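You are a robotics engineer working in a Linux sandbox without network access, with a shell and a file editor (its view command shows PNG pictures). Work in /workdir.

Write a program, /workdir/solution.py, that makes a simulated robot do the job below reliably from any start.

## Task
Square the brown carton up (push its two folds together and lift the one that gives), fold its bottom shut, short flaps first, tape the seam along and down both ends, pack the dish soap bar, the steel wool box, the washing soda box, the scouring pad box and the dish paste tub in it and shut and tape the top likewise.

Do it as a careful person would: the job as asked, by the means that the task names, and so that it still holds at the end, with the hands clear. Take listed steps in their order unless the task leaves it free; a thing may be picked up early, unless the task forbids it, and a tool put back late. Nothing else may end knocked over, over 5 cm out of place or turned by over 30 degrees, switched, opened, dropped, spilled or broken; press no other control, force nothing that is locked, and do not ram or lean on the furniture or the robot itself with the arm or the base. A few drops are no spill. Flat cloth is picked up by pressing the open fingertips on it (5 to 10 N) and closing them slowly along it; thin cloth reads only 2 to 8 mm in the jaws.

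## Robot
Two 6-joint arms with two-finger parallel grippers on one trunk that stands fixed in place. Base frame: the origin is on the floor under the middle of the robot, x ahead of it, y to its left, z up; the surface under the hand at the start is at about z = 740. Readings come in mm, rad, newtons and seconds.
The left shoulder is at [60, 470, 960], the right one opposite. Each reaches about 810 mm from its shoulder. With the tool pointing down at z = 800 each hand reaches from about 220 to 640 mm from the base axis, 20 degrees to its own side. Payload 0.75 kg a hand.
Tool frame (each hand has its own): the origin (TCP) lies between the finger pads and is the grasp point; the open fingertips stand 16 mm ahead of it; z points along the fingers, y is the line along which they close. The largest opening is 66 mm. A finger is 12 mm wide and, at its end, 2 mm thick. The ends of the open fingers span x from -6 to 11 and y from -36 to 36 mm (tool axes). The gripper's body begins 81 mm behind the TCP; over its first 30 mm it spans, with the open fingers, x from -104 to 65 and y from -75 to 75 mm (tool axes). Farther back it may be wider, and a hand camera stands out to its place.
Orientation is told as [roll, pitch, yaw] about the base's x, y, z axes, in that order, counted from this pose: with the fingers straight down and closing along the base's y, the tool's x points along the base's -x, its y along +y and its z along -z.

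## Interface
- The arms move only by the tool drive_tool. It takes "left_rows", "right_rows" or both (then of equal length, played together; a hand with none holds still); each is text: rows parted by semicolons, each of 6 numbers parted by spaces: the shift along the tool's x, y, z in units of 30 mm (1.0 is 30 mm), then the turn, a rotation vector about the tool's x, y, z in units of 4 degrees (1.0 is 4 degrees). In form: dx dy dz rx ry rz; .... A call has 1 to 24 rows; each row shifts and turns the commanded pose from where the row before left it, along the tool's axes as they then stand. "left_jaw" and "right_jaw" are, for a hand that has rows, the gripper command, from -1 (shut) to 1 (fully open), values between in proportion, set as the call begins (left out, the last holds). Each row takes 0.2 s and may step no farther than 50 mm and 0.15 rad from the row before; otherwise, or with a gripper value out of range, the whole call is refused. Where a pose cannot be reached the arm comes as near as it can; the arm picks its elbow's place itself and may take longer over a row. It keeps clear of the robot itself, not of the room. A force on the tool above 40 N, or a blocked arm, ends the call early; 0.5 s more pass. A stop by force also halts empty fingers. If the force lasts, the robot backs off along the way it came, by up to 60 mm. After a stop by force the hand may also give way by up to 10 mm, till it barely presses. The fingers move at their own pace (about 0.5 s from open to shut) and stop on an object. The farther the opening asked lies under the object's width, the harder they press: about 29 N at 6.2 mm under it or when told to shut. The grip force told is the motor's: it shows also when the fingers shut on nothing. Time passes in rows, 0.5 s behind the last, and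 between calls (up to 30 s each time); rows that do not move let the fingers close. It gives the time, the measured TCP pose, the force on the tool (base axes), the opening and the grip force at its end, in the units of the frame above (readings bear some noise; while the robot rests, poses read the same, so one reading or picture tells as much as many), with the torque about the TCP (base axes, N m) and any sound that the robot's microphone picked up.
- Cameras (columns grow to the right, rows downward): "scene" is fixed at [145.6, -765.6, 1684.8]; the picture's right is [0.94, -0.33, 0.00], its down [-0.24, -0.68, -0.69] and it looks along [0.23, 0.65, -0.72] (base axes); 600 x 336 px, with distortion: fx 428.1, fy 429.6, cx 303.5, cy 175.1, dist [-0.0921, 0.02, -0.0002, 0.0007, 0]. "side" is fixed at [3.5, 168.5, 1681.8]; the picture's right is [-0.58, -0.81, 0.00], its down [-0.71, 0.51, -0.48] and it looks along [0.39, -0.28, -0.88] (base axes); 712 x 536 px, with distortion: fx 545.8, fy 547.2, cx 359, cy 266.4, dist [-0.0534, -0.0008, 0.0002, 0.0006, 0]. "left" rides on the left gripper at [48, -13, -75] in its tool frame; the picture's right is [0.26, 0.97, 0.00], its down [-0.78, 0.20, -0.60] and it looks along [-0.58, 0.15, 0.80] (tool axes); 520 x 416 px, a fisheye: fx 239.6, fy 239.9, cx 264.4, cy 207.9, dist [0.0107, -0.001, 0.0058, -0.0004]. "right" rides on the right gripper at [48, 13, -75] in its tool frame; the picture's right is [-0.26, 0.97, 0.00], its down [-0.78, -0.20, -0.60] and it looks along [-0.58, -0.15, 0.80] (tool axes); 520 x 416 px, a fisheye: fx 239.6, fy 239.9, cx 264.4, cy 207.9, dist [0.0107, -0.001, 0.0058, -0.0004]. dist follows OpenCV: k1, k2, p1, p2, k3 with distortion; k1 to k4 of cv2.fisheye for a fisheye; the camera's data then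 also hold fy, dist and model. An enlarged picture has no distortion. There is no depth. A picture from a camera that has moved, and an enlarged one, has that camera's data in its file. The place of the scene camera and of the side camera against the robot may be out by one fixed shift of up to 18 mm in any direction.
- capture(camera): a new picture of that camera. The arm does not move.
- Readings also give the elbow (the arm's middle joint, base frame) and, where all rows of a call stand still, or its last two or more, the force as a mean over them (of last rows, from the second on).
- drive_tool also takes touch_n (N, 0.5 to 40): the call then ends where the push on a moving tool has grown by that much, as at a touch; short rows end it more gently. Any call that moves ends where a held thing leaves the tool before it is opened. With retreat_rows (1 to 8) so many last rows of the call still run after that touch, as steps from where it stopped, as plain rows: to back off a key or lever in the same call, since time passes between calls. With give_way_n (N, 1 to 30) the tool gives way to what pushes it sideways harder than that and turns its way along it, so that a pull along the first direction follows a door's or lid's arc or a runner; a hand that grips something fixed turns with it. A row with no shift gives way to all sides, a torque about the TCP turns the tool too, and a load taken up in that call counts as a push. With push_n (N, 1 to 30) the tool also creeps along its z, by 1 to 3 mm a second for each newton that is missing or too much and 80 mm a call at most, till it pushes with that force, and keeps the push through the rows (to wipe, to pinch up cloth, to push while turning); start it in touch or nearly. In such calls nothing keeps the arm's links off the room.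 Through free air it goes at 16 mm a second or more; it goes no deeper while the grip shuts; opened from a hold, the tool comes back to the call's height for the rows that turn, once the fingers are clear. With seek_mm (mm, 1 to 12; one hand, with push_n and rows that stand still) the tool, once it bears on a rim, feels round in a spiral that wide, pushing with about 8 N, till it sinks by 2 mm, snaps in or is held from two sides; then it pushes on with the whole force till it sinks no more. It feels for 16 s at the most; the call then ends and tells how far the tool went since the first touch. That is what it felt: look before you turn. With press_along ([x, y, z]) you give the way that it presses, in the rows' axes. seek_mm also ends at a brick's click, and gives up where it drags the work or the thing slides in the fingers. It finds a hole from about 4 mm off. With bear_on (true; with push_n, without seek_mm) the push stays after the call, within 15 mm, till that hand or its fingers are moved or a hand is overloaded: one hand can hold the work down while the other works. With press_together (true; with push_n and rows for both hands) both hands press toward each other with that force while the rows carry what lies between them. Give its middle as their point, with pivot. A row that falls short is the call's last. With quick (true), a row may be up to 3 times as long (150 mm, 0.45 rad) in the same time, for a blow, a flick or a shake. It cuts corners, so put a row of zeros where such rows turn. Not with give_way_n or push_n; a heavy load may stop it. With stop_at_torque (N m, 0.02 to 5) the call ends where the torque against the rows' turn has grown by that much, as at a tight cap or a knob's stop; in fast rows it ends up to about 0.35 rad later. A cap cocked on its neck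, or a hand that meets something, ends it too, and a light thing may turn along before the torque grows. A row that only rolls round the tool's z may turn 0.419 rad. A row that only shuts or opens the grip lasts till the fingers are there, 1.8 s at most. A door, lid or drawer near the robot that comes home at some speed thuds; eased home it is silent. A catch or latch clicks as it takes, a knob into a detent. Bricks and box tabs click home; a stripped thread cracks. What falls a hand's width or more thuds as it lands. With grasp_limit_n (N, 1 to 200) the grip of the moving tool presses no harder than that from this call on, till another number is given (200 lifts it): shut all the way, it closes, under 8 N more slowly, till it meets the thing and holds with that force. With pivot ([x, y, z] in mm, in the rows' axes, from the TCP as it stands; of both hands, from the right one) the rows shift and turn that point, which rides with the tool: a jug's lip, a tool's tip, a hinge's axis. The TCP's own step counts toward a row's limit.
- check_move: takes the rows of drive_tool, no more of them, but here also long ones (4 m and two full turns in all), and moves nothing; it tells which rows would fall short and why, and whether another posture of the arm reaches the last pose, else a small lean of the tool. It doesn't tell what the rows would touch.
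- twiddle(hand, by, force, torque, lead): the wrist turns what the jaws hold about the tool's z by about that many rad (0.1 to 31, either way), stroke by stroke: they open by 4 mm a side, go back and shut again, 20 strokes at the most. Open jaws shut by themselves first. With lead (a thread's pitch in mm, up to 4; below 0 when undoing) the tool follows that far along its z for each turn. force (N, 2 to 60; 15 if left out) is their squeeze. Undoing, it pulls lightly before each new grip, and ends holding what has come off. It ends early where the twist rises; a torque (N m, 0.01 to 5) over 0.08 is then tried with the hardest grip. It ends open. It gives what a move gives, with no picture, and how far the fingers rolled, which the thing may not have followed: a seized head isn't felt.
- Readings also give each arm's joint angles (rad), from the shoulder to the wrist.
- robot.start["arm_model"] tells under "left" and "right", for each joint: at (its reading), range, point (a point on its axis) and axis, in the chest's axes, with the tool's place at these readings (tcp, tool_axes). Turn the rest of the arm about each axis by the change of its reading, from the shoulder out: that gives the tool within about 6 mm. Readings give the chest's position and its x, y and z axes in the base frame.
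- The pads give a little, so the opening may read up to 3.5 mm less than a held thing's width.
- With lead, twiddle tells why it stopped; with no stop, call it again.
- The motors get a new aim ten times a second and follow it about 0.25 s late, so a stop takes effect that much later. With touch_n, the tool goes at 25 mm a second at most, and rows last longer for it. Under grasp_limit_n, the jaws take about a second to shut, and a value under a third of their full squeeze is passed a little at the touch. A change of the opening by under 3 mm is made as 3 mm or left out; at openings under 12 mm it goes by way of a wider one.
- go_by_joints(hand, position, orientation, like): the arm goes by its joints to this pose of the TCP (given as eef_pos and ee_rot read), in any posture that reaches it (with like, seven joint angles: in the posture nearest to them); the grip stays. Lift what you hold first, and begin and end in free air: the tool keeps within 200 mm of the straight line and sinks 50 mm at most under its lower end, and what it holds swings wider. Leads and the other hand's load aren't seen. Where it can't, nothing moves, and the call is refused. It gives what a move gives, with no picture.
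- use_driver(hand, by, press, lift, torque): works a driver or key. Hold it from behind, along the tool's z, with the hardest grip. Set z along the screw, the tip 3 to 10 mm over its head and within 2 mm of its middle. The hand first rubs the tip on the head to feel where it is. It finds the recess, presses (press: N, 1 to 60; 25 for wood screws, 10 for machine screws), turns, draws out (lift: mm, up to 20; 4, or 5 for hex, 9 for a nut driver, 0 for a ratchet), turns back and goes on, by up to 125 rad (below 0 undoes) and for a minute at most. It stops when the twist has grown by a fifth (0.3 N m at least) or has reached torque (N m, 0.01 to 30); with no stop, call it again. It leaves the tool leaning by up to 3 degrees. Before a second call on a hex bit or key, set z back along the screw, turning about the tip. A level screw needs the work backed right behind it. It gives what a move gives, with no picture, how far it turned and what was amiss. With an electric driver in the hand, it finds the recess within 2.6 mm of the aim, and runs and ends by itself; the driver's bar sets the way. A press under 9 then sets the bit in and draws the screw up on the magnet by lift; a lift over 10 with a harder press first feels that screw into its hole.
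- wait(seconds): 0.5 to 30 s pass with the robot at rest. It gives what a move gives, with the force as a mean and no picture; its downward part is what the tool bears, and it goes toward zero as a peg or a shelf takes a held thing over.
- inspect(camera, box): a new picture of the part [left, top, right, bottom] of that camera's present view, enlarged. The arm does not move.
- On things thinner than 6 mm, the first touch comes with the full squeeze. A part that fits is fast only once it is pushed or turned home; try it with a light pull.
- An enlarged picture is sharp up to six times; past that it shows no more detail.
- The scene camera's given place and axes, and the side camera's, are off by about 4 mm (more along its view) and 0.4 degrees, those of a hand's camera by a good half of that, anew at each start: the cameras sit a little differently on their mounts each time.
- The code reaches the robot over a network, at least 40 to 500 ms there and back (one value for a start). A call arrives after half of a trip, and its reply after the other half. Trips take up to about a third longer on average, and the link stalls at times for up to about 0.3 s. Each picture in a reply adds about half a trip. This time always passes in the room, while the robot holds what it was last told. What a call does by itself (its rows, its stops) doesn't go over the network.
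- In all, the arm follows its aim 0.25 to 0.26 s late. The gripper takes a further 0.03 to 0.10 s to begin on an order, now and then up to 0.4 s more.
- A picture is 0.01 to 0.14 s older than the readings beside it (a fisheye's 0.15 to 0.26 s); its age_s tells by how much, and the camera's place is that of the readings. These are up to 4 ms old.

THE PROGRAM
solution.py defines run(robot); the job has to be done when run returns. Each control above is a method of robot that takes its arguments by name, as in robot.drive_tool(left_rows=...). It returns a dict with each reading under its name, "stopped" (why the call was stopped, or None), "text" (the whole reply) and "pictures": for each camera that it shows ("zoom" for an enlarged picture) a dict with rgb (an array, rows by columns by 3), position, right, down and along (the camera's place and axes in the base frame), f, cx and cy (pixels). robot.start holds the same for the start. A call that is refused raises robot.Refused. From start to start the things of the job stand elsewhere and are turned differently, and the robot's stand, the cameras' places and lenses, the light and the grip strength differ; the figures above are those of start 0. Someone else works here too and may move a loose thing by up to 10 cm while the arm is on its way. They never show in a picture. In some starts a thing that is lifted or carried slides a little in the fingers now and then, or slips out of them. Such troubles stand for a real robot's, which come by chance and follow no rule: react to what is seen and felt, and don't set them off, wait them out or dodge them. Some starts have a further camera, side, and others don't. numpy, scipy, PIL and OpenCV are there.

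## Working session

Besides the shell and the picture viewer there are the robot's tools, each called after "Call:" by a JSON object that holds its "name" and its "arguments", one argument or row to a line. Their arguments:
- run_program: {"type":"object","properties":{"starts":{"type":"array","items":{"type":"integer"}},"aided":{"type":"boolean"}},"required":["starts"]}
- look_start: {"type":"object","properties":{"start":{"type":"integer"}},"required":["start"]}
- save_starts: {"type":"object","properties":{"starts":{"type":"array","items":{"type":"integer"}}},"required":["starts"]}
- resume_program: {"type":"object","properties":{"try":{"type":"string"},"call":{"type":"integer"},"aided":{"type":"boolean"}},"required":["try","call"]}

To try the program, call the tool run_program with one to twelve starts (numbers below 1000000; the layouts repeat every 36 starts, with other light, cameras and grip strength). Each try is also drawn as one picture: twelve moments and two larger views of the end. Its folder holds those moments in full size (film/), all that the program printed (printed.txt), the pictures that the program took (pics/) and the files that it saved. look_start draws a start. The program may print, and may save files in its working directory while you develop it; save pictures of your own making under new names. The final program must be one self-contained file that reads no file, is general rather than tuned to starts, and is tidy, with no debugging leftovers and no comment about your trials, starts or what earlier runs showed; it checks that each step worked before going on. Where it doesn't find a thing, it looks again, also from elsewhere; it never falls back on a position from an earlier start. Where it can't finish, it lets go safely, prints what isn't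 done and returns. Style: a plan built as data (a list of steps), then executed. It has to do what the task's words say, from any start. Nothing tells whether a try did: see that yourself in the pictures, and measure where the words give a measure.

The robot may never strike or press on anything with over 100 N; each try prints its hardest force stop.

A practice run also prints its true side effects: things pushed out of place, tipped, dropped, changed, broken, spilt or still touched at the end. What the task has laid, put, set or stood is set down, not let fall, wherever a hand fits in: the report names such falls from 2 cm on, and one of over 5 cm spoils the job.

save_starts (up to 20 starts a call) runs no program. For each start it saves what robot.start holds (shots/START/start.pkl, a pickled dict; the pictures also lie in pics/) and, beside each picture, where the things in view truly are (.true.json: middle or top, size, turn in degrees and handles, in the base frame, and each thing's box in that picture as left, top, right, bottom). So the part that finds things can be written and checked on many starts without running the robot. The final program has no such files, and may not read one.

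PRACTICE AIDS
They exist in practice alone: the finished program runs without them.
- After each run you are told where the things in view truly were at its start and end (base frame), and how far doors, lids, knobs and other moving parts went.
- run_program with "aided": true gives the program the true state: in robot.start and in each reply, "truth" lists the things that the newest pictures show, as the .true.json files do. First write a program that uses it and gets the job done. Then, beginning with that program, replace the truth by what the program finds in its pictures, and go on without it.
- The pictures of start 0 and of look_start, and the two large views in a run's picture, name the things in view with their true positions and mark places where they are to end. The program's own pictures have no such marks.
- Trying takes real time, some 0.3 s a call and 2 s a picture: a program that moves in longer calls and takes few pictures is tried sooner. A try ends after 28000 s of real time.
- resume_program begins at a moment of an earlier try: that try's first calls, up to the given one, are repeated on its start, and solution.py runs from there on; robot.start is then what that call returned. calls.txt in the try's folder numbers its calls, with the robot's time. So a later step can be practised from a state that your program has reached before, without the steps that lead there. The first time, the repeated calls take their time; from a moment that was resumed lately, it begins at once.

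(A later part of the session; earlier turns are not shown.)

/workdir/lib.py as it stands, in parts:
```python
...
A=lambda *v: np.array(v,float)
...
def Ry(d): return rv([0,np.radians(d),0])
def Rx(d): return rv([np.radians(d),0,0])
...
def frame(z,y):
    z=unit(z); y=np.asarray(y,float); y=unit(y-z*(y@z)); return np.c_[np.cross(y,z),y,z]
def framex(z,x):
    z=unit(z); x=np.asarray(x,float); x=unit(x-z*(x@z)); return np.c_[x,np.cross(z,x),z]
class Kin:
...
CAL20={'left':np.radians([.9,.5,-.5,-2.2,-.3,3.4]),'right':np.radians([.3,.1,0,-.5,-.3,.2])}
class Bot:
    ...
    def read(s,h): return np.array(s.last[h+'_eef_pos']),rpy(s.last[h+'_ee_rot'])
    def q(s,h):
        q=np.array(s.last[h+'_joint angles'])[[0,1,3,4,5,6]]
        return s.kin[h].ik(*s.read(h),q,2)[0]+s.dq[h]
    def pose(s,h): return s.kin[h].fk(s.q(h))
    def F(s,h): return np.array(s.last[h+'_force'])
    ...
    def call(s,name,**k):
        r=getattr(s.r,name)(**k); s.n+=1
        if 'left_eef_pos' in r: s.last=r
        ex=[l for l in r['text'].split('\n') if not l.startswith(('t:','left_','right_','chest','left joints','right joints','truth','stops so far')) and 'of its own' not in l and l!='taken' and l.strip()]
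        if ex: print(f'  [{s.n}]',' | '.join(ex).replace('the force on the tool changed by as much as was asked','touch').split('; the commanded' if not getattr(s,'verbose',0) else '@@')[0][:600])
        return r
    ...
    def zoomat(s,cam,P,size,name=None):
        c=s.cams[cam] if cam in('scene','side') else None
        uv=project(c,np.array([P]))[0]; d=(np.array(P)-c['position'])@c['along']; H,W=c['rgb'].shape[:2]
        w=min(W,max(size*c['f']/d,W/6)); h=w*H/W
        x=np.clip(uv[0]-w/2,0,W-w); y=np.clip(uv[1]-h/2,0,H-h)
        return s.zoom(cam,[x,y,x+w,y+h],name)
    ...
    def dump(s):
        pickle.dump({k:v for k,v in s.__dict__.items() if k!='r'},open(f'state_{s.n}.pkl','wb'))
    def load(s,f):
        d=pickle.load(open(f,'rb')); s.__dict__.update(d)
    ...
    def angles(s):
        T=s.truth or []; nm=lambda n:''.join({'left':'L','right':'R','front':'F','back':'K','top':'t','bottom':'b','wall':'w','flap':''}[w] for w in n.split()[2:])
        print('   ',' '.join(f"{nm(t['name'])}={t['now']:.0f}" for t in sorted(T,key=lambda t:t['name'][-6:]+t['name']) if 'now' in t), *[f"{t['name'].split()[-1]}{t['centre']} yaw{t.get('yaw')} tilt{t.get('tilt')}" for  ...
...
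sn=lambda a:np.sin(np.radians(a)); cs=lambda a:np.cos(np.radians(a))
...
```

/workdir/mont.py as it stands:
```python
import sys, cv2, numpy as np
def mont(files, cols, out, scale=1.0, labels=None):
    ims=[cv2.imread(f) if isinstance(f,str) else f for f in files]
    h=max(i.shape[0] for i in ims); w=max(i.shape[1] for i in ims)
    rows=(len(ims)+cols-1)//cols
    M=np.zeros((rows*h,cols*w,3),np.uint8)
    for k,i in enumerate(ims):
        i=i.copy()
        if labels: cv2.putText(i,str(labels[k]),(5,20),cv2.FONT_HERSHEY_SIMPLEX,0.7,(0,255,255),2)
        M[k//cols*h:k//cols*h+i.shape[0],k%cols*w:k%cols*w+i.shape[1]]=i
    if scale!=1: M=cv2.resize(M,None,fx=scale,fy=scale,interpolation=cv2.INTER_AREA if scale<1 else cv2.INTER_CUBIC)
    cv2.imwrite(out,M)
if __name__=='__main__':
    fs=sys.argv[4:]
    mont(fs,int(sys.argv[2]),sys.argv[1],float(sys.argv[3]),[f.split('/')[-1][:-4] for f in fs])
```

Call:
{"name": "resume_program", "arguments": {
  "try": "025_start20",
  "call": 12,
  "aided": true
}}

```text
start 20: the program ran to its end; ended at 59 s after 21 calls; force stops 0; side effects: none; picture: runs/028_start20/film.png
truly, at the start (base frame, mm): brown carton middle [441.0, 70.0, 742.0], turned -90.0 degrees; dish soap bar middle [344.0, -255.0, 755.0], turned -88.0 degrees; brown carton inside top [396.0, 70.0, 813.0], turned -90.0 degrees; steel wool box middle [425.0, -255.0, 760.0], turned -92.0 degrees; washing soda box middle [506.0, -255.0, 758.0], turned -89.0 degrees; scouring pad box middle [587.0, -255.0, 759.0], turned -91.0 degrees; dish paste tub middle [650.0, -343.0, 759.0], turned -104.0 degrees; brown carton left wall middle [441.0, 100.0, 748.0], turned to 2.0 degrees (shut 90.0, open 0.0); brown carton left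 bottom flap middle [359.0, 100.0, 748.0], turned to 0.0 degrees (shut 90.0, open 0.0); folded blue t-shirt middle [461.0, -424.0, 770.0], turned -89.0 degrees; brown carton front bottom flap middle [355.0, 70.0, 742.0], turned to 0.0 degrees (shut 90.0, open 0.0); folded cream t-shirt middle [467.0, -419.0, 750.0], turned -91.0 degrees; brown carton left top flap middle [523.0, 100.0, 748.0], turned to 0.0 degrees (shut 90.0, open 0.0); brown carton front top flap middle [527.0, 70.0, 742.0], turned to 0.0 degrees (shut 90.0, open 0.0); brown carton back wall middle [441.0, -70.0, 751.0], turned to 178.0 degrees (shut 90.0, open 0.0); brown carton back bottom flap middle [355.0, -70.0, 751.0], turned to 0.0 degrees (shut 90.0, open 0.0)
truly, at the end (base frame, mm): brown carton middle [446.0, 5.0, 742.0], turned -91.0 degrees; dish soap bar middle [344.0, -255.0, 755.0], turned -88.0 degrees; steel wool box middle [425.0, -256.0, 760.0], turned -92.0 degrees; washing soda box middle [506.0, -255.0, 758.0], turned -89.0 degrees; scouring pad box middle [587.0, -255.0, 759.0], turned -91.0 degrees; dish paste tub middle [650.0, -343.0, 759.0], turned -104.0 degrees; brown carton back wall middle [446.0, 11.0, 885.0], turned to 87.7 degrees (shut 90.0, open 0.0); brown carton back bottom flap middle [359.0, 13.0, 885.0], turned to 0.0 degrees (shut 90.0, open 0.0); brown carton back top flap middle [532.0, 10.0, 885.0], turned to 0.0 degrees (shut 90.0, open 0.0); brown carton right wall middle [444.0, -93.0, 814.0], turned to 92.3 degrees (shut 90.0, open 0.0); brown carton right bottom flap middle [361.0, -92.0, 814.0], turned to 0.0 degrees (shut 90.0, open 0.0); brown carton right top flap middle [526.0, -95.0, 814.0], turned to 0.0 degrees (shut 90.0, open 0.0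); brown carton left wall middle [448.0, 110.0, 814.0], turned to 92.3 degrees (shut 90.0, open 0.0); brown carton left bottom flap middle [365.0, 112.0, 814.0], turned to -0.0 degrees (shut 90.0, open 0.0); brown carton front bottom flap middle [359.0, 7.0, 742.0], turned to 0.3 degrees (shut 90.0, open 0.0); brown carton left top flap middle [530.0, 109.0, 814.0], turned to -0.0 degrees (shut 90.0, open 0.0)
truly, parts that move: brown carton left wall turns from 90 (shut) to 0 (open) degrees: 2 at the start, 2 to 135 on the way, 92.3 at the end; brown carton left bottom flap turns from 90 (shut) to 0 (open) degrees: 0 at the start, 0 to 0 on the way, -0 at the end; brown carton front bottom flap turns from 90 (shut) to 0 (open) degrees: 0 at the start, 0 to 0.3 on the way, 0.3 at the end; brown carton left top flap turns from 90 (shut) to 0 (open) degrees: 0 at the start, 0 to 0 on the way, -0 at the end; brown carton front top flap turns from 90 (shut) to 0 (open) degrees: 0 at the start, 0 to 0.1 on the way, 0.1 at the end; brown carton back wall turns from 90 (shut) to 0 (open) degrees: 178 at the start, 45 to 178 on the way, 87.7 at the end; brown carton back bottom flap turns from 90 (shut) to 0 (open) degrees: 0 at the start, 0 to 0 on the way, 0 at the end; brown carton right wall turns from 90 (shut) to 0 (open) degrees: 92.1 at the start, 92.1 to 135 on the way, 92.3 at the end
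press R [447.7 -79.2 884.7] [-5.  -3.8 20.9]    Kw=83 Kb=0 Lb=0 Rb=-0 Kt=0 Ft=0 Lt=0 Rt=-0 Lw=97 Rw=97 carton[446.0, 8.0, 745.0] yaw-90.0 tilt2
left gone R [447.5 -78.5 884.5] [-4.7 -2.6 20.2]    Kw=84 Kb=0 Lb=0 Rb=-0 Kt=0 Ft=0 Lt=0 Rt=-0 Lw=96 Rw=96 carton[446.0, 8.0, 742.0] yaw-90.0 tilt0
far 624 IKWARN #17 left minq5 0.95 err 17 dq 0.37 q [0.86, 1.14, 0.18, 0.17, 1.61, 2.46]
far 608 IKWARN #18 left minq5 1.46 err 2 dq 0.12 q [0.86, 1.09, 0.39, 0.17, 1.46, 2.43]
left on R [447.9 -78.3 884.2] [-5.8 -3.5 22.7]    Kw=84 Kb=0 Fb=0 Lb=0 Rb=-0 Kt=0 Ft=0 Rt=-0 Lw=96 Rw=96 carton[446.0, 8.0, 742.0] yaw-90.0 tilt0
[446.8 -35.5 887. ] [ 3.4 -2.9 10. ]
right off R [ 439.8 -158.9  961.3] [ 7.   3.  -1.1]    Kw=85 Kb=0 Fb=0 Lb=0 Rb=-0 Kt=0 Ft=0 Rt=-0 Lw=95 Rw=95 carton[446.0, 8.0, 742.0] yaw-90.0 tilt0
[446.  -38.2 887.5] [ 3.9 -4.9  6.1]
far 599 IKWARN #22 left minq5 1.32 err 0 dq 0.10 q [0.84, 0.95, 0.68, 0.18, 1.32, 2.38]
(104, 22) R [ 439.6 -159.2  961.4] [ 6.8  3.4 -0.6]    Kw=77 Kb=0 Fb=0 Lb=0 Rb=-0 Kt=0 Ft=0 Rt=-0 Lw=103 Rw=103 carton[446.0, 8.0, 742.0] yaw-90.0 tilt0
[446.4 -18.7 884.2] [ 6.1 -9.8 11.4]
(116, 18) R [ 439.4 -159.4  961.6] [ 5.7  3.2 -2.3]    Kw=62 Kb=0 Fb=0 Lb=0 Rb=-0 Kt=0 Ft=0 Rt=-0 Lw=118 Rw=118 carton[448.0, 6.0, 742.0] yaw-90.0 tilt0
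[448.4  13.  871.8] [ 5.8 -6.3  7.8]
(132, 11) R [ 439.2 -159.8  961.9] [ 5.3  2.9 -1.8]    Kw=45 Kb=0 Lb=0 Rb=-0 Kt=0 Lt=0 Rt=-0 Lw=135 Rw=135 carton[445.0, 3.0, 742.0] yaw-91.0 tilt0
[445.8  44.9 846.7] [ 9.5 -9.5  1.2]
(138, 10) R [ 439.1 -159.9  962.1] [ 7.4  2.7 -0.9]    Kw=45 Kb=0 Lb=0 Rb=-0 Kt=0 Lt=0 Rt=-0 Lw=135 Rw=135 carton[445.0, 7.0, 742.0] yaw-91.0 tilt0
[445.7  49.2 846.6] [  7.4 -10.4   5.9]
 R [ 438.4 -160.4  963.6] [ 2.6  1.6 -1.2]    Kw=45 Kb=0 Lb=-0 Rb=0 Kt=0 Lt=-0 Rt=0 Lw=135 Rw=135 carton[445.0, 9.0, 742.0] yaw-91.0 tilt0
far 626 IKWARN #32 left minq5 1.07 err 18 dq 0.25 q [0.88, 1.04, 0.33, 0.16, 1.55, 2.46]
back R [ 438.6 -160.7  964.4] [ 1.9  1.6 -0.5]    Kw=88 Kb=0 Fb=0 Lb=-0 Rb=0 Kt=0 Lt=-0 Rt=0 Lw=92 Rw=92 carton[446.0, 5.0, 742.0] yaw-91.0 tilt0
```

```bash
cd /workdir
tail -3 runs/028_start20/calls.txt; ls runs/028_start20/state*; ls runs/00[1-9]_*/*.png runs/01[1-6]_*/*.png | grep -v film | tr '\n' ' '; cat runs/011_start20/solution.py; cat runs/014_start20/solution.py
```

```text
31 53.0 s inspect
32 58.4 s drive_tool
33 58.5 s inspect
runs/028_start20/state_31.pkl
runs/004_start0/a_zoom.png runs/004_start0/b_zoom.png runs/004_start0/c_zoom.png runs/004_start0/d_zoom.png runs/004_start0/e_zoom.png runs/004_start0/s_left.png runs/004_start0/s_right.png runs/004_start0/s_scene.png runs/004_start0/s_side.png runs/005_start2/003_side.png runs/005_start4/003_side.png runs/006_start3/002_zscene.png runs/006_start3/003_zscene.png runs/006_start3/004_zscene.png runs/006_start3/005_zside.png runs/006_start3/006_zside.png runs/006_start3/007_zside.png runs/006_start3/009_left.png runs/006_start3/010_zleft.png runs/006_start3/012_left.png runs/006_start3/013_zleft.png runs/006_start3/015_left.png runs/006_start3/016_zleft.png runs/007_start20/004_zside.png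 runs/007_start20/008_zside.png runs/007_start20/010_zside.png runs/007_start20/012_zside.png runs/007_start20/014_zside.png runs/007_start20/016_zside.png runs/007_start20/018_zside.png runs/007_start20/020_zside.png runs/007_start20/022_zside.png runs/008_start20/004_zside.png runs/008_start20/006_zside.png runs/008_start20/008_zside.png runs/008_start20/010_zside.png runs/008_start20/012_zside.png runs/008_start20/014_zside.png runs/008_start20/016_zside.png runs/008_start20/018_zside.png runs/008_start20/020_zside.png runs/009_start17/002_left.png runs/009_start17/003_right.png runs/009_start17/008_left.png runs/009_start17/009_right.png runs/009_start17/011_left.png runs/009_start17/012_right.png runs/009_start17/014_left.png runs/009_start17/015_right.png runs/009_start17/020_left.png runs/009_start17/021_right.png runs/009_start17/023_left.png runs/009_start17/024_right.png runs/009_start17/026_left.png runs/009_start17/027_right.png runs/009_start17/032_left.png runs/009_start17/033_right.png runs/009_start17/035_left.png runs/009_start17/036_right.png runs/009_start17/038_left.png runs/009_start17/039_right.png runs/009_start17/044_left.png runs/009_start17/045_right.png runs/009_start17/047_left.png runs/009_start17/048_right.png runs/009_start17/050_left.png runs/009_start17/051_right.png runs/009_start17/056_left.png runs/009_start17/057_right.png runs/009_start17/059_left.png runs/009_start17/060_right.png runs/009_start17/062_left.png runs/009_start17/063_right.png runs/009_start17/068_left.png runs/009_start17/069_right.png runs/009_start17/071_left.png runs/009_start17/072_right.png runs/009_start17/074_left.png runs/009_start17/075_right.png runs/009_start17/080_left.png runs/009_start17/081_right.png runs/009_start17/083_left.png runs/009_start17/084_right.png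 runs/009_start17/086_left.png runs/009_start17/087_right.png runs/009_start17/092_left.png runs/009_start17/093_right.png runs/009_start17/095_left.png runs/009_start17/096_right.png runs/009_start17/098_left.png runs/009_start17/099_right.png runs/009_start17/104_left.png runs/009_start17/105_right.png runs/009_start20/002_left.png runs/009_start20/003_right.png runs/009_start20/008_left.png runs/009_start20/009_right.png runs/009_start20/011_left.png runs/009_start20/012_right.png runs/009_start20/014_left.png runs/009_start20/015_right.png runs/009_start20/020_left.png runs/009_start20/021_right.png runs/009_start20/023_left.png runs/009_start20/024_right.png runs/009_start20/026_left.png runs/009_start20/027_right.png runs/009_start20/032_left.png runs/009_start20/033_right.png runs/009_start20/035_left.png runs/009_start20/036_right.png runs/009_start20/038_left.png runs/009_start20/039_right.png runs/009_start20/044_left.png runs/009_start20/045_right.png runs/009_start20/047_left.png runs/009_start20/048_right.png runs/009_start20/050_left.png runs/009_start20/051_right.png runs/009_start20/056_left.png runs/009_start20/057_right.png runs/009_start20/059_left.png runs/009_start20/060_right.png runs/009_start20/062_left.png runs/009_start20/063_right.png runs/009_start20/068_left.png runs/009_start20/069_right.png runs/009_start20/071_left.png runs/009_start20/072_right.png runs/009_start20/074_left.png runs/009_start20/075_right.png runs/009_start20/080_left.png runs/009_start20/081_right.png runs/009_start20/083_left.png runs/009_start20/084_right.png runs/009_start20/086_left.png runs/009_start20/087_right.png runs/009_start20/092_left.png runs/009_start20/093_right.png runs/009_start20/095_left.png runs/009_start20/096_right.png runs/009_start20/098_left.png runs/009_start20/099_right.png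 runs/009_start20/104_left.png runs/009_start20/105_right.png runs/011_start20/005_zside.png runs/011_start20/007_zside.png runs/011_start20/013_zside.png runs/011_start20/014_right.png runs/011_start20/016_zside.png runs/011_start20/018_zside.png runs/011_start20/019_right.png runs/011_start20/021_side.png runs/011_start20/022_right.png runs/012_start20/019_zside.png runs/012_start20/022_zside.png runs/012_start20/025_zside.png runs/012_start20/027_right.png runs/012_start20/028_scene.png runs/013_start20/019_zside.png runs/013_start20/021_zside.png runs/013_start20/025_zside.png runs/013_start20/027_zside.png runs/013_start20/029_zside.png runs/013_start20/031_zside.png runs/013_start20/033_zside.png runs/013_start20/035_zside.png runs/013_start20/037_zside.png runs/013_start20/038_right.png runs/013_start20/039_scene.png runs/014_start20/019_zside.png runs/014_start20/021_zside.png runs/014_start20/026_zside.png runs/014_start20/029_zside.png runs/015_start20/031_zside.png runs/015_start20/033_zside.png runs/015_start20/035_zside.png runs/015_start20/037_zside.png runs/015_start20/039_zside.png runs/015_start20/041_zside.png runs/015_start20/043_zside.png runs/015_start20/045_zside.png runs/015_start20/046_side.png runs/016_start20/030_board.png runs/016_start20/032_zside.png runs/016_start20/034_zside.png runs/016_start20/036_zside.png runs/016_start20/039_zside.png runs/016_start20/041_zside.png runs/016_start20/044_zside.png runs/016_start20/046_zside.png import sys; sys.path.insert(0,'/workdir')
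from lib import *
def T(psi,phi):
    a,f=np.radians([psi,phi]); return frame([np.cos(a)*np.cos(f),np.sin(a)*np.cos(f),-np.sin(f)],[-np.sin(a),np.cos(a),0])
def run(robot):
    b=Bot(robot,CAL20); C=A(600,-40,800)
    def see(C=C,s=450): b.zoomat('side',C,s); b.angles()
    b.go('left',[350,350,1000],R0)
    R=T(60,45)
    b.go('right',[640,-170,850],R); b.go('right',[677,-135,815],R); b.go('right',[677,-135,779],R,step=10); b.report('',['right']); see()
    R=T(65,48)
    b.go('right',[590,-125,779],R,step=10); see(); 
    b.go('right',[612,-125,779],R,step=10); b.go('right',[620,-108,768],R,step=10); b.settle('right'); see(); b.pic('right')
    b.jaw('right',0); b.report('',['right']); see()
    b.dump()
    b.rel('right',[0,0,60],step=10,hold=3); b.report('',['right']); see(); b.pic('right')
    b.go('right',[450,-150,1050],T(50,48),hold=3); b.report('',['right']); print(b.q('right')); b.pic('side'); b.pic('right')
    b.dump()
import sys; sys.path.insert(0,'/workdir')
from lib import *
def T(psi,phi):
    a,f=np.radians([psi,phi]); return frame([np.cos(a)*np.cos(f),np.sin(a)*np.cos(f),-np.sin(f)],[-np.sin(a),np.cos(a),0])
def run(robot):
    b=Bot(robot); b.load('/workdir/runs/011_start20/state_16.pkl'); b.verbose=1
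    def see(dz=-120,s=450):
        b.zoomat('side',b.pose('right')[0]+A(0,0,dz),s); g=[t for t in b.truth if t['name']=='red tape gun']
        if g:
            p,R=b.pose('right'); d=R.T@(A(*g[0]['centre'])-p); print('gun in tool',d,'alpha',np.degrees(np.arctan2(-d[0],d[2])).round(1),g[0].get('tilt'))
    b.path(right=[([605,-125,880],T(62,48)),([570,-140,1020],T(50,48)),([480,-60,1060],T(42,48))],step=10,ang=3,hold=3); b.report('',['right']);  see()
    b.go('right',[480,-60,1060],T(42,27),ang=2,hold=3); b.report('',['right']);  see()
    b.go('right',[440,-20,1040],T(42,54),ang=2,step=10,hold=3); b.settle('right'); b.report('',['right']);  see()
    R=frame([0,-.5,-1],[1,0,0])
    b.go('left',[441,150,800],R,jaw=40); b.go('left',[441,150,750],R,step=10,hold=2); b.report()
    see(-240,200); b.dump()
```

```bash
cd /workdir; R=runs/006_start3; python3 mont.py v/m.png 3 0.85 $R/002_zscene.png $R/003_zscene.png $R/005_zside.png $R/010_zleft.png $R/013_zleft.png $R/016_zleft.png runs/016_start20/030_board.png runs/016_start20/034_zside.png runs/016_start20/046_zside.png && echo ok
```

```text
ok
```

View /workdir/v/m.png

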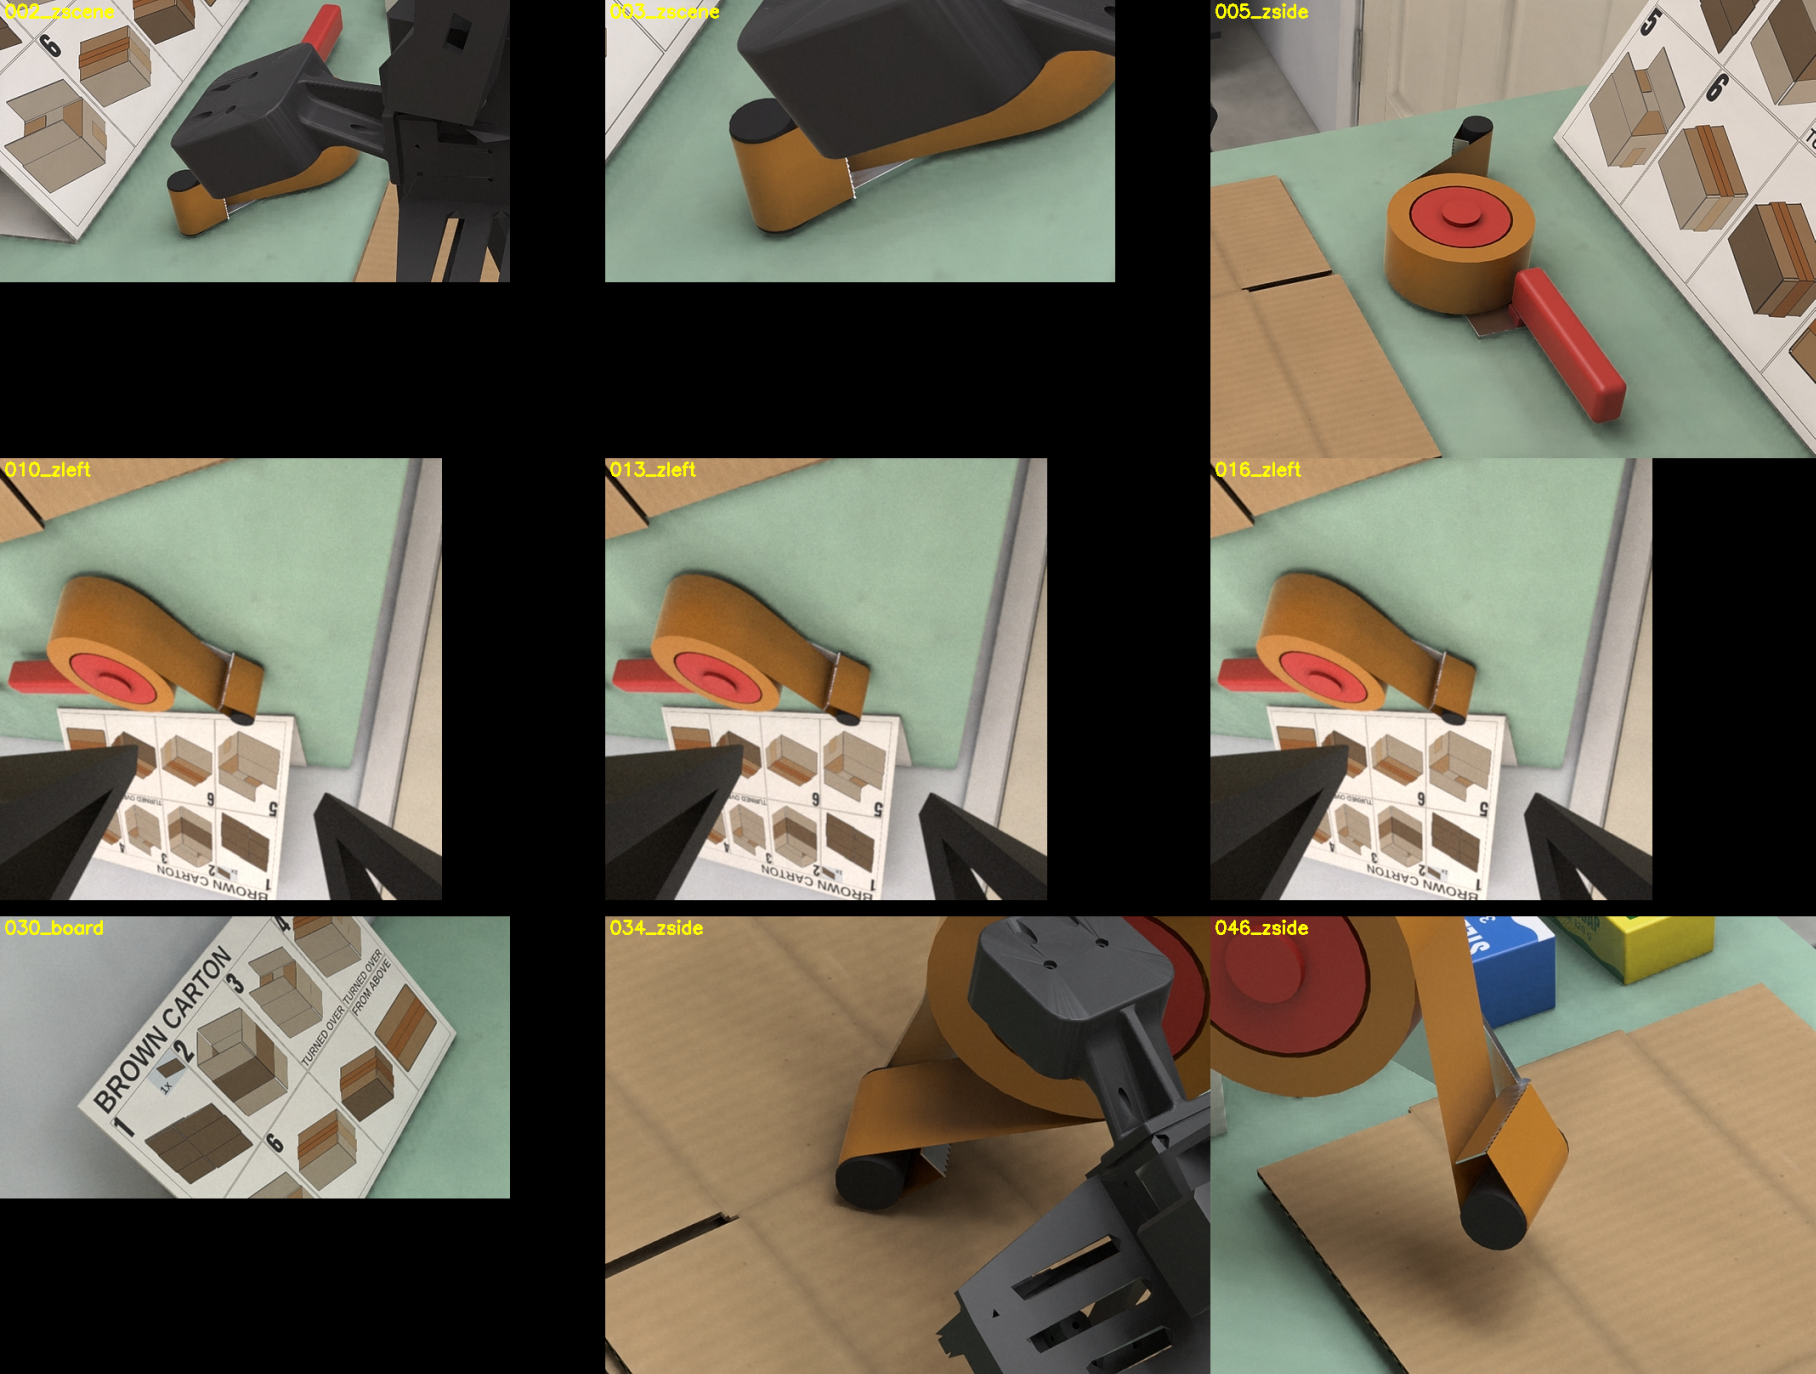

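```bash
cd /workdir; cat > reach.py <<'E'
from lib import *
st=pickle.load(open('shots/20/start.pkl','rb')); K={h:Kin(st,h) for h in('left','right')}
print(K['right'].rng, K['right'].pt)
def gunpose(P,d,lean,al,u):
    # P roller centre, d travel dir; returns tool pose. al>0: tool comes from the gun's former top side
    U=cs(lean)*A(0,0,1)+sn(lean)*d; V=sn(lean)*A(0,0,1)-cs(lean)*d; W=np.cross(V,U)*1.0
    W=np.cross(U,V)   # lying: U=-y,V=-x -> UxV=-z
    W=-W
    z=-cs(al)*U-sn(al)*W
    return P+u*U+35.5*V,frame(z,V)
def path(C,psi,top,l1=50):
    d=A(cs(psi),sn(psi),0); c=A(*C,top)
    return d,[(c-d*116+A(0,0,-50),0),(c-d*116,0),(c-d*104+A(0,0,12),5),(c+A(0,0,12),25),(c+d*104+A(0,0,12),45),(c+d*116,l1),(c+d*116+A(0,0,-55),l1),(c+d*116+A(0,0,-55),30)]
S=K['right'].pt[1]
for C in((400,-60),(400,20),(450,20),(350,20)):
  for top in(912,845):
    for u in(190,236):
      out=[]
      for al in(-90,-60,-35,35,60,90):
        best=min((max(np.linalg.norm((lambda p,R:p-200*R[:,2]-S)(*gunpose(P,path(C,psi,top)[0],l,al,u))) for P,l in path(C,psi,top)[1]),psi) for psi in range(-180,180,10))
        out.append(f'{al}:{best[0]:.0f}@{best[1]}')
      print(C,top,u,' '.join(out))
E
python3 reach.py
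```

```text
[[-3.1  3.1]
 [-1.8  1.2]
 [ 0.   3.1]
 [-3.1  3.1]
 [-1.8  2.2]
 [-3.1  3.1]] [[  60.  -470.   911.9]
 [  60.  -470.   960. ]
 [ 167.9 -421.7 1242.1]
 [ 344.9 -342.3 1193.4]
 [ 433.4 -302.6 1169.1]
 [ 432.2 -303.1 1064.4]]
(400, -60) 912 190 -90:420@-40 -60:493@-50 -35:568@-50 35:566@150 60:490@150 90:424@140
(400, -60) 912 236 -90:448@-40 -60:517@-50 -35:594@-50 35:592@150 60:515@150 90:446@150
(400, -60) 845 190 -90:409@-40 -60:463@-50 -35:534@-50 35:532@150 60:461@150 90:412@150
(400, -60) 845 236 -90:425@-50 -60:483@-50 -35:556@-50 35:555@150 60:480@150 90:422@150
(400, 20) 912 190 -90:467@-40 -60:527@-40 -35:607@-40 35:610@150 60:526@150 90:465@150
(400, 20) 912 236 -90:483@-40 -60:550@-40 -35:636@-40 35:639@150 60:553@150 90:481@150
(400, 20) 845 190 -90:451@-40 -60:505@-40 -35:587@-40 35:590@150 60:508@150 90:449@150
(400, 20) 845 236 -90:461@-40 -60:530@-40 -35:614@-40 35:617@150 60:533@150 90:459@150
(450, 20) 912 190 -90:491@-40 -60:567@-40 -35:647@-50 35:639@150 60:563@150 90:506@150
(450, 20) 912 236 -90:515@-40 -60:594@-50 -35:670@-50 35:662@150 60:585@150 90:520@150
(450, 20) 845 190 -90:482@-40 -60:549@-50 -35:618@-50 35:609@150 60:538@150 90:491@150
(450, 20) 845 236 -90:502@-40 -60:565@-50 -35:638@-50 35:629@150 60:555@150 90:500@150
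(350, 20) 912 190 -90:455@-30 -60:519@-40 -35:594@-40 35:598@160 60:523@160 90:448@150
(350, 20) 912 236 -90:475@-40 -60:542@-40 -35:619@-40 35:622@160 60:546@160 90:475@150
(350, 20) 845 190 -90:443@-40 -60:491@-40 -35:563@-40 35:566@160 60:496@160 90:438@150
(350, 20) 845 236 -90:453@-40 -60:509@-40 -35:584@-40 35:587@160 60:514@160 90:458@160
```

```bash
cd /workdir
cat > dev.py <<'E'
from lib import *
Z=A(0,0,1)
def az(a): return A(cs(a),sn(a),0)
def tipat(P,R,n):
    return (A(*P)-R@A(3,0,16)-n*6*abs(R[:,0]@n),R)
def tp(b,h): p,R=b.pose(h); return p+R@A(3,0,16)
def see(b,C=(420,0,850),size=560,tag='',hs=('left','right')):
    b.zoomat('side',A(*C),size); print(f'#{b.n}',tag,*[f'{h[0]}{tp(b,h)} F{b.F(h)}' for h in hs],end=''); b.angles()
def resume(robot,f):
    b=Bot(robot,CAL20); b.load(f); b.last=robot.start if 'left_eef_pos' in robot.start else b.last; return b
E
cat > solution.py <<'E'
import sys; sys.path.insert(0,'/workdir')
from dev import *
def run(robot):
    b=resume(robot,'/workdir/runs/028_start20/state_31.pkl')
    RL=Rx(-15)@frame([0,0,-1],[-1,0,0])
    b.path(left=[(A(446,y,z),Rx(-30)@frame([0,0,-1],[-1,0,0])) for y,z in((40,875),(10,900),(0,915),(20,930),(150,930))],step=10)
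    c=A(446,6,814); Y=A(0,1,0)
    def hands(c,roll,t,gap):
        Rb=Ry(roll); out={}
        for h,s in(('left',1),('right',-1)):
            n=-s*Y; R=Rb@framex(n*cs(t)-Z*sn(t),-Z); out[h]=tipat(c+Rb@A(-20,0,0)-n*(103.5+gap),R,n)
        return out
    def seq(L,**k):
        H=[hands(*l) for l in L]; return b.path(left=[h['left'] for h in H],right=[h['right'] for h in H],**k)
    print(b.q('left').round(2).tolist(),b.q('right').round(2).tolist())
    seq([(c+100*Z,0,45,40),(c,0,45,25)],jaws={'left':40,'right':40},ang=8); seq([(c,0,45,-8)],step=6,hold=1); see(b)
    up=A(420,0,915)
    seq([(c+30*Z,0,40,-8),(up,0,0,-8)],step=15,ang=4); see(b)
    seq([(up,90,0,-8)],ang=5); see(b); print(b.q('left').round(2).tolist(),b.q('right').round(2).tolist())
    d=A(410,-20,860)
    seq([(d+10*Z,90,0,-8),(d,90,0,-8)],step=8,hold=1); see(b)
    seq([(d,90,0,10),(d,90,0,30)],step=8); see(b); b.dump()
E
```

```text
(no output)
```

Call:
{"name": "resume_program", "arguments": {
  "try": "028_start20",
  "call": 31,
  "aided": true
}}

```text
start 20: the program ran to its end; ended at 81 s after 14 calls; force stops 0; side effects: ct box back is still touched; picture: runs/029_start20/film.png
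truly, at the start (base frame, mm): brown carton middle [441.0, 70.0, 742.0], turned -90.0 degrees; dish soap bar middle [344.0, -255.0, 755.0], turned -88.0 degrees; brown carton inside top [396.0, 70.0, 813.0], turned -90.0 degrees; steel wool box middle [425.0, -255.0, 760.0], turned -92.0 degrees; washing soda box middle [506.0, -255.0, 758.0], turned -89.0 degrees; scouring pad box middle [587.0, -255.0, 759.0], turned -91.0 degrees; dish paste tub middle [650.0, -343.0, 759.0], turned -104.0 degrees; brown carton left wall middle [441.0, 100.0, 748.0], turned to 2.0 degrees (shut 90.0, open 0.0); brown carton left bottom flap middle [359.0, 100.0, 748.0], turned to 0.0 degrees (shut 90.0, open 0.0); folded blue t-shirt middle [461.0, -424.0, 770.0], turned -89.0 degrees; brown carton front bottom flap middle [355.0, 70.0, 742.0], turned to 0.0 degrees (shut 90.0, open 0.0); folded cream t-shirt middle [467.0, -419.0, 750.0], turned -91.0 degrees; brown carton left top flap middle [523.0, 100.0, 748.0], turned to 0.0 degrees (shut 90.0, open 0.0); brown carton front top flap middle [527.0, 70.0, 742.0], turned to 0.0 degrees (shut 90.0, open 0.0); brown carton back wall middle [441.0, -70.0, 751.0], turned to 178.0 degrees (shut 90.0, open 0.0); brown carton back bottom flap middle [355.0, -70.0, 751.0], turned to 0.0 degrees (shut 90.0, open 0.0)
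truly, at the end (base frame, mm): brown carton middle [437.0, 90.0, 742.0], turned -93.0 degrees; dish soap bar middle [344.0, -255.0, 755.0], turned -88.0 degrees; brown carton inside top [392.0, 92.0, 813.0], turned -93.0 degrees; steel wool box middle [425.0, -256.0, 760.0], turned -92.0 degrees; washing soda box middle [506.0, -255.0, 758.0], turned -89.0 degrees; scouring pad box middle [587.0, -255.0, 759.0], turned -91.0 degrees; dish paste tub middle [650.0, -343.0, 759.0], turned -104.0 degrees; brown carton left wall middle [440.0, 151.0, 802.0], turned to 54.9 degrees (shut 90.0, open 0.0); brown carton left bottom flap middle [357.0, 155.0, 802.0], turned to -0.0 degrees (shut 90.0, open 0.0); brown carton back wall middle [433.0, 10.0, 860.0], turned to 125.1 degrees (shut 90.0, open 0.0); brown carton back bottom flap middle [347.0, 13.0, 860.0], turned to 0.0 degrees (shut 90.0, open 0.0); brown carton left top flap middle [522.0, 147.0, 802.0], turned to -0.0 degrees (shut 90.0, open 0.0); brown carton right wall middle [430.0, -52.0, 800.0], turned to 54.9 degrees (shut 90.0, open 0.0); brown carton front bottom flap middle [351.0, 94.0, 742.0], turned to 0.2 degrees (shut 90.0, open 0.0); brown carton right bottom flap middle [348.0, -48.0, 800.0], turned to -0.0 degrees (shut 90.0, open 0.0); brown carton back top flap middle [519.0, 6.0, 860.0], turned to 0.0 degrees (shut 90.0, open 0.0)
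truly, parts that move: brown carton left wall turns from 90 (shut) to 0 (open) degrees: 2 at the start, 2 to 135 on the way, 54.9 at the end; brown carton left bottom flap turns from 90 (shut) to 0 (open) degrees: 0 at the start, 0 to 0 on the way, -0 at the end; brown carton front bottom flap turns from 90 (shut) to 0 (open) degrees: 0 at the start, 0 to 0.3 on the way, 0.2 at the end; brown carton left top flap turns from 90 (shut) to 0 (open) degrees: 0 at the start, 0 to 0 on the way, -0 at the end; brown carton front top flap turns from 90 (shut) to 0 (open) degrees: 0 at the start, 0 to 0.1 on the way, 0.1 at the end; brown carton back wall turns from 90 (shut) to 0 (open) degrees: 178 at the start, 45 to 178 on the way, 125.1 at the end; brown carton back bottom flap turns from 90 (shut) to 0 (open) degrees: 0 at the start, 0 to 0 on the way, 0 at the end; brown carton right wall turns from 90 (shut) to 0 (open) degrees: 92.1 at the start, 52.8 to 135 on the way, 54.9 at the end
[0.52, 0.39, 1.57, 0.56, 0.98, 1.82] [0.45, 0.27, 1.62, 0.63, 1.05, -1.38]
#37  l[431.1 112.3 815.8] F[-5.7 11.9  3.4] r[ 432.8 -103.3  811.7] F[ -4.8 -11.8   1.7]    Kw=92 Kb=0 Fb=0 Lb=-0 Rb=0 Kt=0 Lt=-0 Rt=0 Lw=88 Rw=88 carton[446.0, 6.0, 742.0] yaw-90.0 tilt0
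#39  l[400.6  96.  917.5] F[ 1.1 -0.1  2.6] r[400.1 -95.2 915.4] F[1.2 2.3 2.7]    Kw=103 Kb=0 Lb=-0 Rb=-0 Kt=0 Lt=-0 Rt=-0 Lw=77 Rw=77 carton[438.0, 36.0, 742.0] yaw-92.0 tilt0
#41  l[420.3  94.3 933.4] F[-2.4  0.9 -3.1] r[421.6 -95.9 932.6] F[ 0.2  0.6 -3.8]    Kw=103 Kb=0 Lb=-0 Rb=-0 Kt=0 Lt=-0 Rt=-0 Lw=77 Rw=77 carton[438.0, 36.0, 742.0] yaw-92.0 tilt0
[0.42, 0.6, 1.91, 1.91, 1.32, -0.97] [0.41, 0.6, 1.9, 1.9, 1.32, -0.97]
#43  l[410.4  70.1 890.7] F[-5.1  2.1  6.5] r[ 411.4 -115.5  879.9] F[-5.5 -2.1  2.1]    Kw=127 Kb=0 Lb=-0 Rb=-0 Kt=0 Lt=-0 Rt=-0 Lw=53 Rw=53 carton[437.0, 67.0, 745.0] yaw-91.0 tilt2
#45  l[410.4 109.9 883.7] F[ 5.1 -3.  -5.2] r[ 411.5 -152.8  878. ] F[ 5.2  2.  -5.5]    Kw=125 Kb=0 Fb=0 Lb=-0 Rb=-0 Kt=0 Lt=-0 Lw=55 Rw=55 carton[437.0, 90.0, 742.0] yaw-93.0 tilt0
```

```bash
cd /workdir; R=runs/029_start20; ls $R $R/film; python3 mont.py v/m.png 2 0.9 $R/037_zside.png $R/039_zside.png && echo ok
```

```text
runs/029_start20:
037_zside.pkl
037_zside.png
039_zside.pkl
039_zside.png
041_zside.pkl
041_zside.png
043_zside.pkl
043_zside.png
045_zside.pkl
045_zside.png
calls.txt
film
film.png
pics
printed.txt
solution.py
state_45.pkl

runs/029_start20/film:
00_18s.png
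01_27s.png
02_33s.png
03_33s.png
04_39s.png
05_53s.png
06_60s.png
07_66s.png
08_71s.png
09_71s.png
10_77s.png
11_81s.png
ok
```

View /workdir/v/m.png

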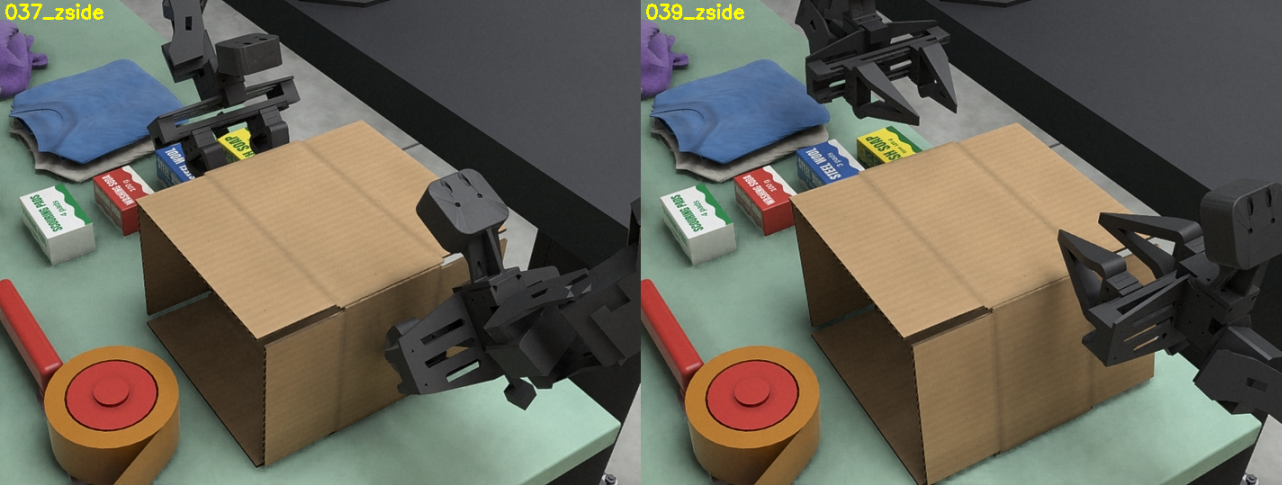

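```bash
cd /workdir; python3 - <<'E'
s=open('solution.py').read()
i=s.index("    up=A(420")
s=s[:i]+"""    up=A(420,0,915)
    for f in np.linspace(0.1,1,10):
        seq([(c+(up-c)*f,0,45*(1-f),-8)],step=15,ang=4); see(b)
"""
open('solution.py','w').write(s)
E
```

```text
(no output)
```

Call:
{"name": "resume_program", "arguments": {
  "try": "028_start20",
  "call": 31,
  "aided": true
}}

```text
start 20: the program ran to its end; ended at 80 s after 26 calls; force stops 0; side effects: ct box right is still touched; ct box left bottom is still touched; picture: runs/030_start20/film.png
truly, at the start (base frame, mm): brown carton middle [441.0, 70.0, 742.0], turned -90.0 degrees; dish soap bar middle [344.0, -255.0, 755.0], turned -88.0 degrees; brown carton inside top [396.0, 70.0, 813.0], turned -90.0 degrees; steel wool box middle [425.0, -255.0, 760.0], turned -92.0 degrees; washing soda box middle [506.0, -255.0, 758.0], turned -89.0 degrees; scouring pad box middle [587.0, -255.0, 759.0], turned -91.0 degrees; dish paste tub middle [650.0, -343.0, 759.0], turned -104.0 degrees; brown carton left wall middle [441.0, 100.0, 748.0], turned to 2.0 degrees (shut 90.0, open 0.0); brown carton left bottom flap middle [359.0, 100.0, 748.0], turned to 0.0 degrees (shut 90.0, open 0.0); folded blue t-shirt middle [461.0, -424.0, 770.0], turned -89.0 degrees; brown carton front bottom flap middle [355.0, 70.0, 742.0], turned to 0.0 degrees (shut 90.0, open 0.0); folded cream t-shirt middle [467.0, -419.0, 750.0], turned -91.0 degrees; brown carton left top flap middle [523.0, 100.0, 748.0], turned to 0.0 degrees (shut 90.0, open 0.0); brown carton front top flap middle [527.0, 70.0, 742.0], turned to 0.0 degrees (shut 90.0, open 0.0); brown carton back wall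 middle [441.0, -70.0, 751.0], turned to 178.0 degrees (shut 90.0, open 0.0); brown carton back bottom flap middle [355.0, -70.0, 751.0], turned to 0.0 degrees (shut 90.0, open 0.0)
truly, at the end (base frame, mm): brown carton middle [410.0, 18.0, 793.0], turned -86.0 degrees; dish soap bar middle [344.0, -255.0, 755.0], turned -88.0 degrees; brown carton inside top [381.0, 36.0, 870.0], turned -86.0 degrees; steel wool box middle [425.0, -256.0, 760.0], turned -92.0 degrees; washing soda box middle [506.0, -255.0, 758.0], turned -89.0 degrees; scouring pad box middle [587.0, -255.0, 759.0], turned -91.0 degrees; dish paste tub middle [650.0, -343.0, 759.0], turned -104.0 degrees; brown carton right wall middle [432.0, -91.0, 887.0], turned to 65.1 degrees (shut 90.0, open 0.0); brown carton right bottom flap middle [351.0, -92.0, 905.0], turned to 0.0 degrees (shut 90.0, open 0.0); brown carton left wall middle [419.0, 105.0, 837.0], turned to 65.1 degrees (shut 90.0, open 0.0); brown carton left bottom flap middle [338.0, 104.0, 854.0], turned to 0.0 degrees (shut 90.0, open 0.0); brown carton back wall middle [441.0, -4.0, 931.0], turned to 114.9 degrees (shut 90.0, open 0.0); brown carton right top flap middle [512.0, -91.0, 869.0], turned to -0.0 degrees (shut 90.0, open 0.0); brown carton back bottom flap middle [357.0, -5.0, 950.0], turned to 0.0 degrees (shut 90.0, open 0.0); brown carton left top flap middle [499.0, 106.0, 819.0], turned to -0.0 degrees (shut 90.0, open 0.0); brown carton front bottom flap middle [326.0, 17.0, 812.0], turned to 0.3 degrees (shut 90.0, open 0.0)
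truly, parts that move: brown carton left wall turns from 90 (shut) to 0 (open) degrees: 2 at the start, 2 to 135 on the way, 65.1 at the end; brown carton left bottom flap turns from 90 (shut) to 0 (open) degrees: 0 at the start, 0 to 0 on the way, 0 at the end; brown carton front bottom flap turns from 90 (shut) to 0 (open) degrees: 0 at the start, 0 to 0.3 on the way, 0.3 at the end; brown carton left top flap turns from 90 (shut) to 0 (open) degrees: 0 at the start, 0 to 0 on the way, -0 at the end; brown carton front top flap turns from 90 (shut) to 0 (open) degrees: 0 at the start, 0 to 0 on the way, 0 at the end; brown carton back wall turns from 90 (shut) to 0 (open) degrees: 178 at the start, 45 to 178 on the way, 114.9 at the end; brown carton back bottom flap turns from 90 (shut) to 0 (open) degrees: 0 at the start, 0 to 0 on the way, 0 at the end; brown carton back top flap turns from 90 (shut) to 0 (open) degrees: 0 at the start, 0 to 0 on the way, 0 at the end
[0.52, 0.38, 1.58, 0.56, 0.98, 1.82] [0.45, 0.27, 1.62, 0.63, 1.05, -1.38]
#37  l[431.3 112.5 814.6] F[-6.3 12.4  3.4] r[ 431.1 -103.   811.4] F[ -6.5 -13.3   1.7]    Kw=91 Kb=0 Fb=0 Lb=-0 Rb=0 Lt=-0 Rt=0 Lw=89 Rw=89 carton[445.0, 6.0, 742.0] yaw-90.0 tilt0
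#39  l[428.4 111.8 820.5] F[ 6.5  4.7 -4.3] r[ 427.8 -103.1  816.4] F[ 6.7 -2.9 -4.8]    Kw=92 Kb=0 Fb=0 Lb=-0 Rb=0 Lt=-0 Rt=0 Lw=88 Rw=88 carton[445.0, 7.0, 742.0] yaw-90.0 tilt0
#41  l[425.7 109.9 833.9] F[ 5.1  1.4 -3.7] r[ 425.3 -101.6  828.1] F[ 6.3  0.2 -5.3]    Kw=105 Kb=0 Fb=0 Lb=-0 Rb=0 Lt=-0 Rt=0 Lw=75 Rw=75 carton[445.0, 14.0, 755.0] yaw-90.0 tilt7
#43  l[420.3 104.1 844.8] F[ 5.5 -1.4 -3.6] r[419.9 -96.7 841.7] F[ 6.   2.2 -5.9]    Kw=114 Kb=0 Fb=0 Lb=-0 Rb=0 Lt=-0 Rt=0 Lw=66 Rw=66 carton[445.0, 22.0, 762.0] yaw-90.0 tilt12
#45  l[417.6 102.7 856.5] F[ 5.5 -1.4 -4.6] r[417.1 -96.2 850.8] F[ 6.1  2.  -4.4]    Kw=114 Kb=0 Fb=0 Lb=-0 Rb=0 Lt=-0 Rt=0 Lw=66 Rw=66 carton[445.0, 22.0, 763.0] yaw-90.0 tilt12
#47  l[415.  101.1 868.9] F[ 4.3 -0.9 -1.2] r[415.1 -96.4 862.7] F[ 5.6  1.4 -3.9]    Kw=114 Kb=0 Fb=0 Lb=-0 Rb=0 Lt=-0 Rt=0 Lw=66 Rw=66 carton[445.0, 23.0, 764.0] yaw-90.0 tilt13
#49  l[411.3 100.4 878.7] F[ 2.1 -0.1  3.1] r[410.7 -97.2 873.3] F[ 2.8  1.5 -0.6]    Kw=114 Kb=0 Fb=0 Lb=-0 Rb=0 Lt=-0 Rt=-0 Lw=66 Rw=66 carton[445.0, 28.0, 762.0] yaw-90.0 tilt11
#51  l[409.5 100.  886.2] F[1.1 1.1 2.2] r[409.7 -97.1 885. ] F[ 1.6 -0.3  3.2]    Kw=114 Kb=0 Fb=0 Lb=0 Rb=0 Lt=-0 Rt=-0 Lw=66 Rw=66 carton[439.0, 26.0, 767.0] yaw-89.0 tilt13
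#53  l[407.   98.3 895.4] F[1.7 0.9 2.9] r[407.3 -98.3 894. ] F[ 0.  -2.3  2.4]    Kw=114 Kb=0 Fb=0 Lb=0 Rb=0 Lt=-0 Rt=-0 Lw=66 Rw=66 carton[430.0, 22.0, 775.0] yaw-89.0 tilt14
#55  l[403.6  97.5 906.2] F[0.5 1.8 3.3] r[406.1 -98.1 904.4] F[ 1.3 -1.5  3.2]    Kw=115 Kb=0 Fb=0 Lb=0 Rb=0 Lt=-0 Rt=-0 Lw=65 Rw=65 carton[420.0, 21.0, 784.0] yaw-87.0 tilt17
#57  l[401.3  96.8 916.4] F[1.6 0.8 3.2] r[404.9 -98.4 914.9] F[ 1.9 -0.8  1.8]    Kw=115 Kb=0 Fb=0 Lb=0 Rb=0 Lt=-0 Rt=-0 Lw=65 Rw=65 carton[410.0, 18.0, 793.0] yaw-86.0 tilt20
```

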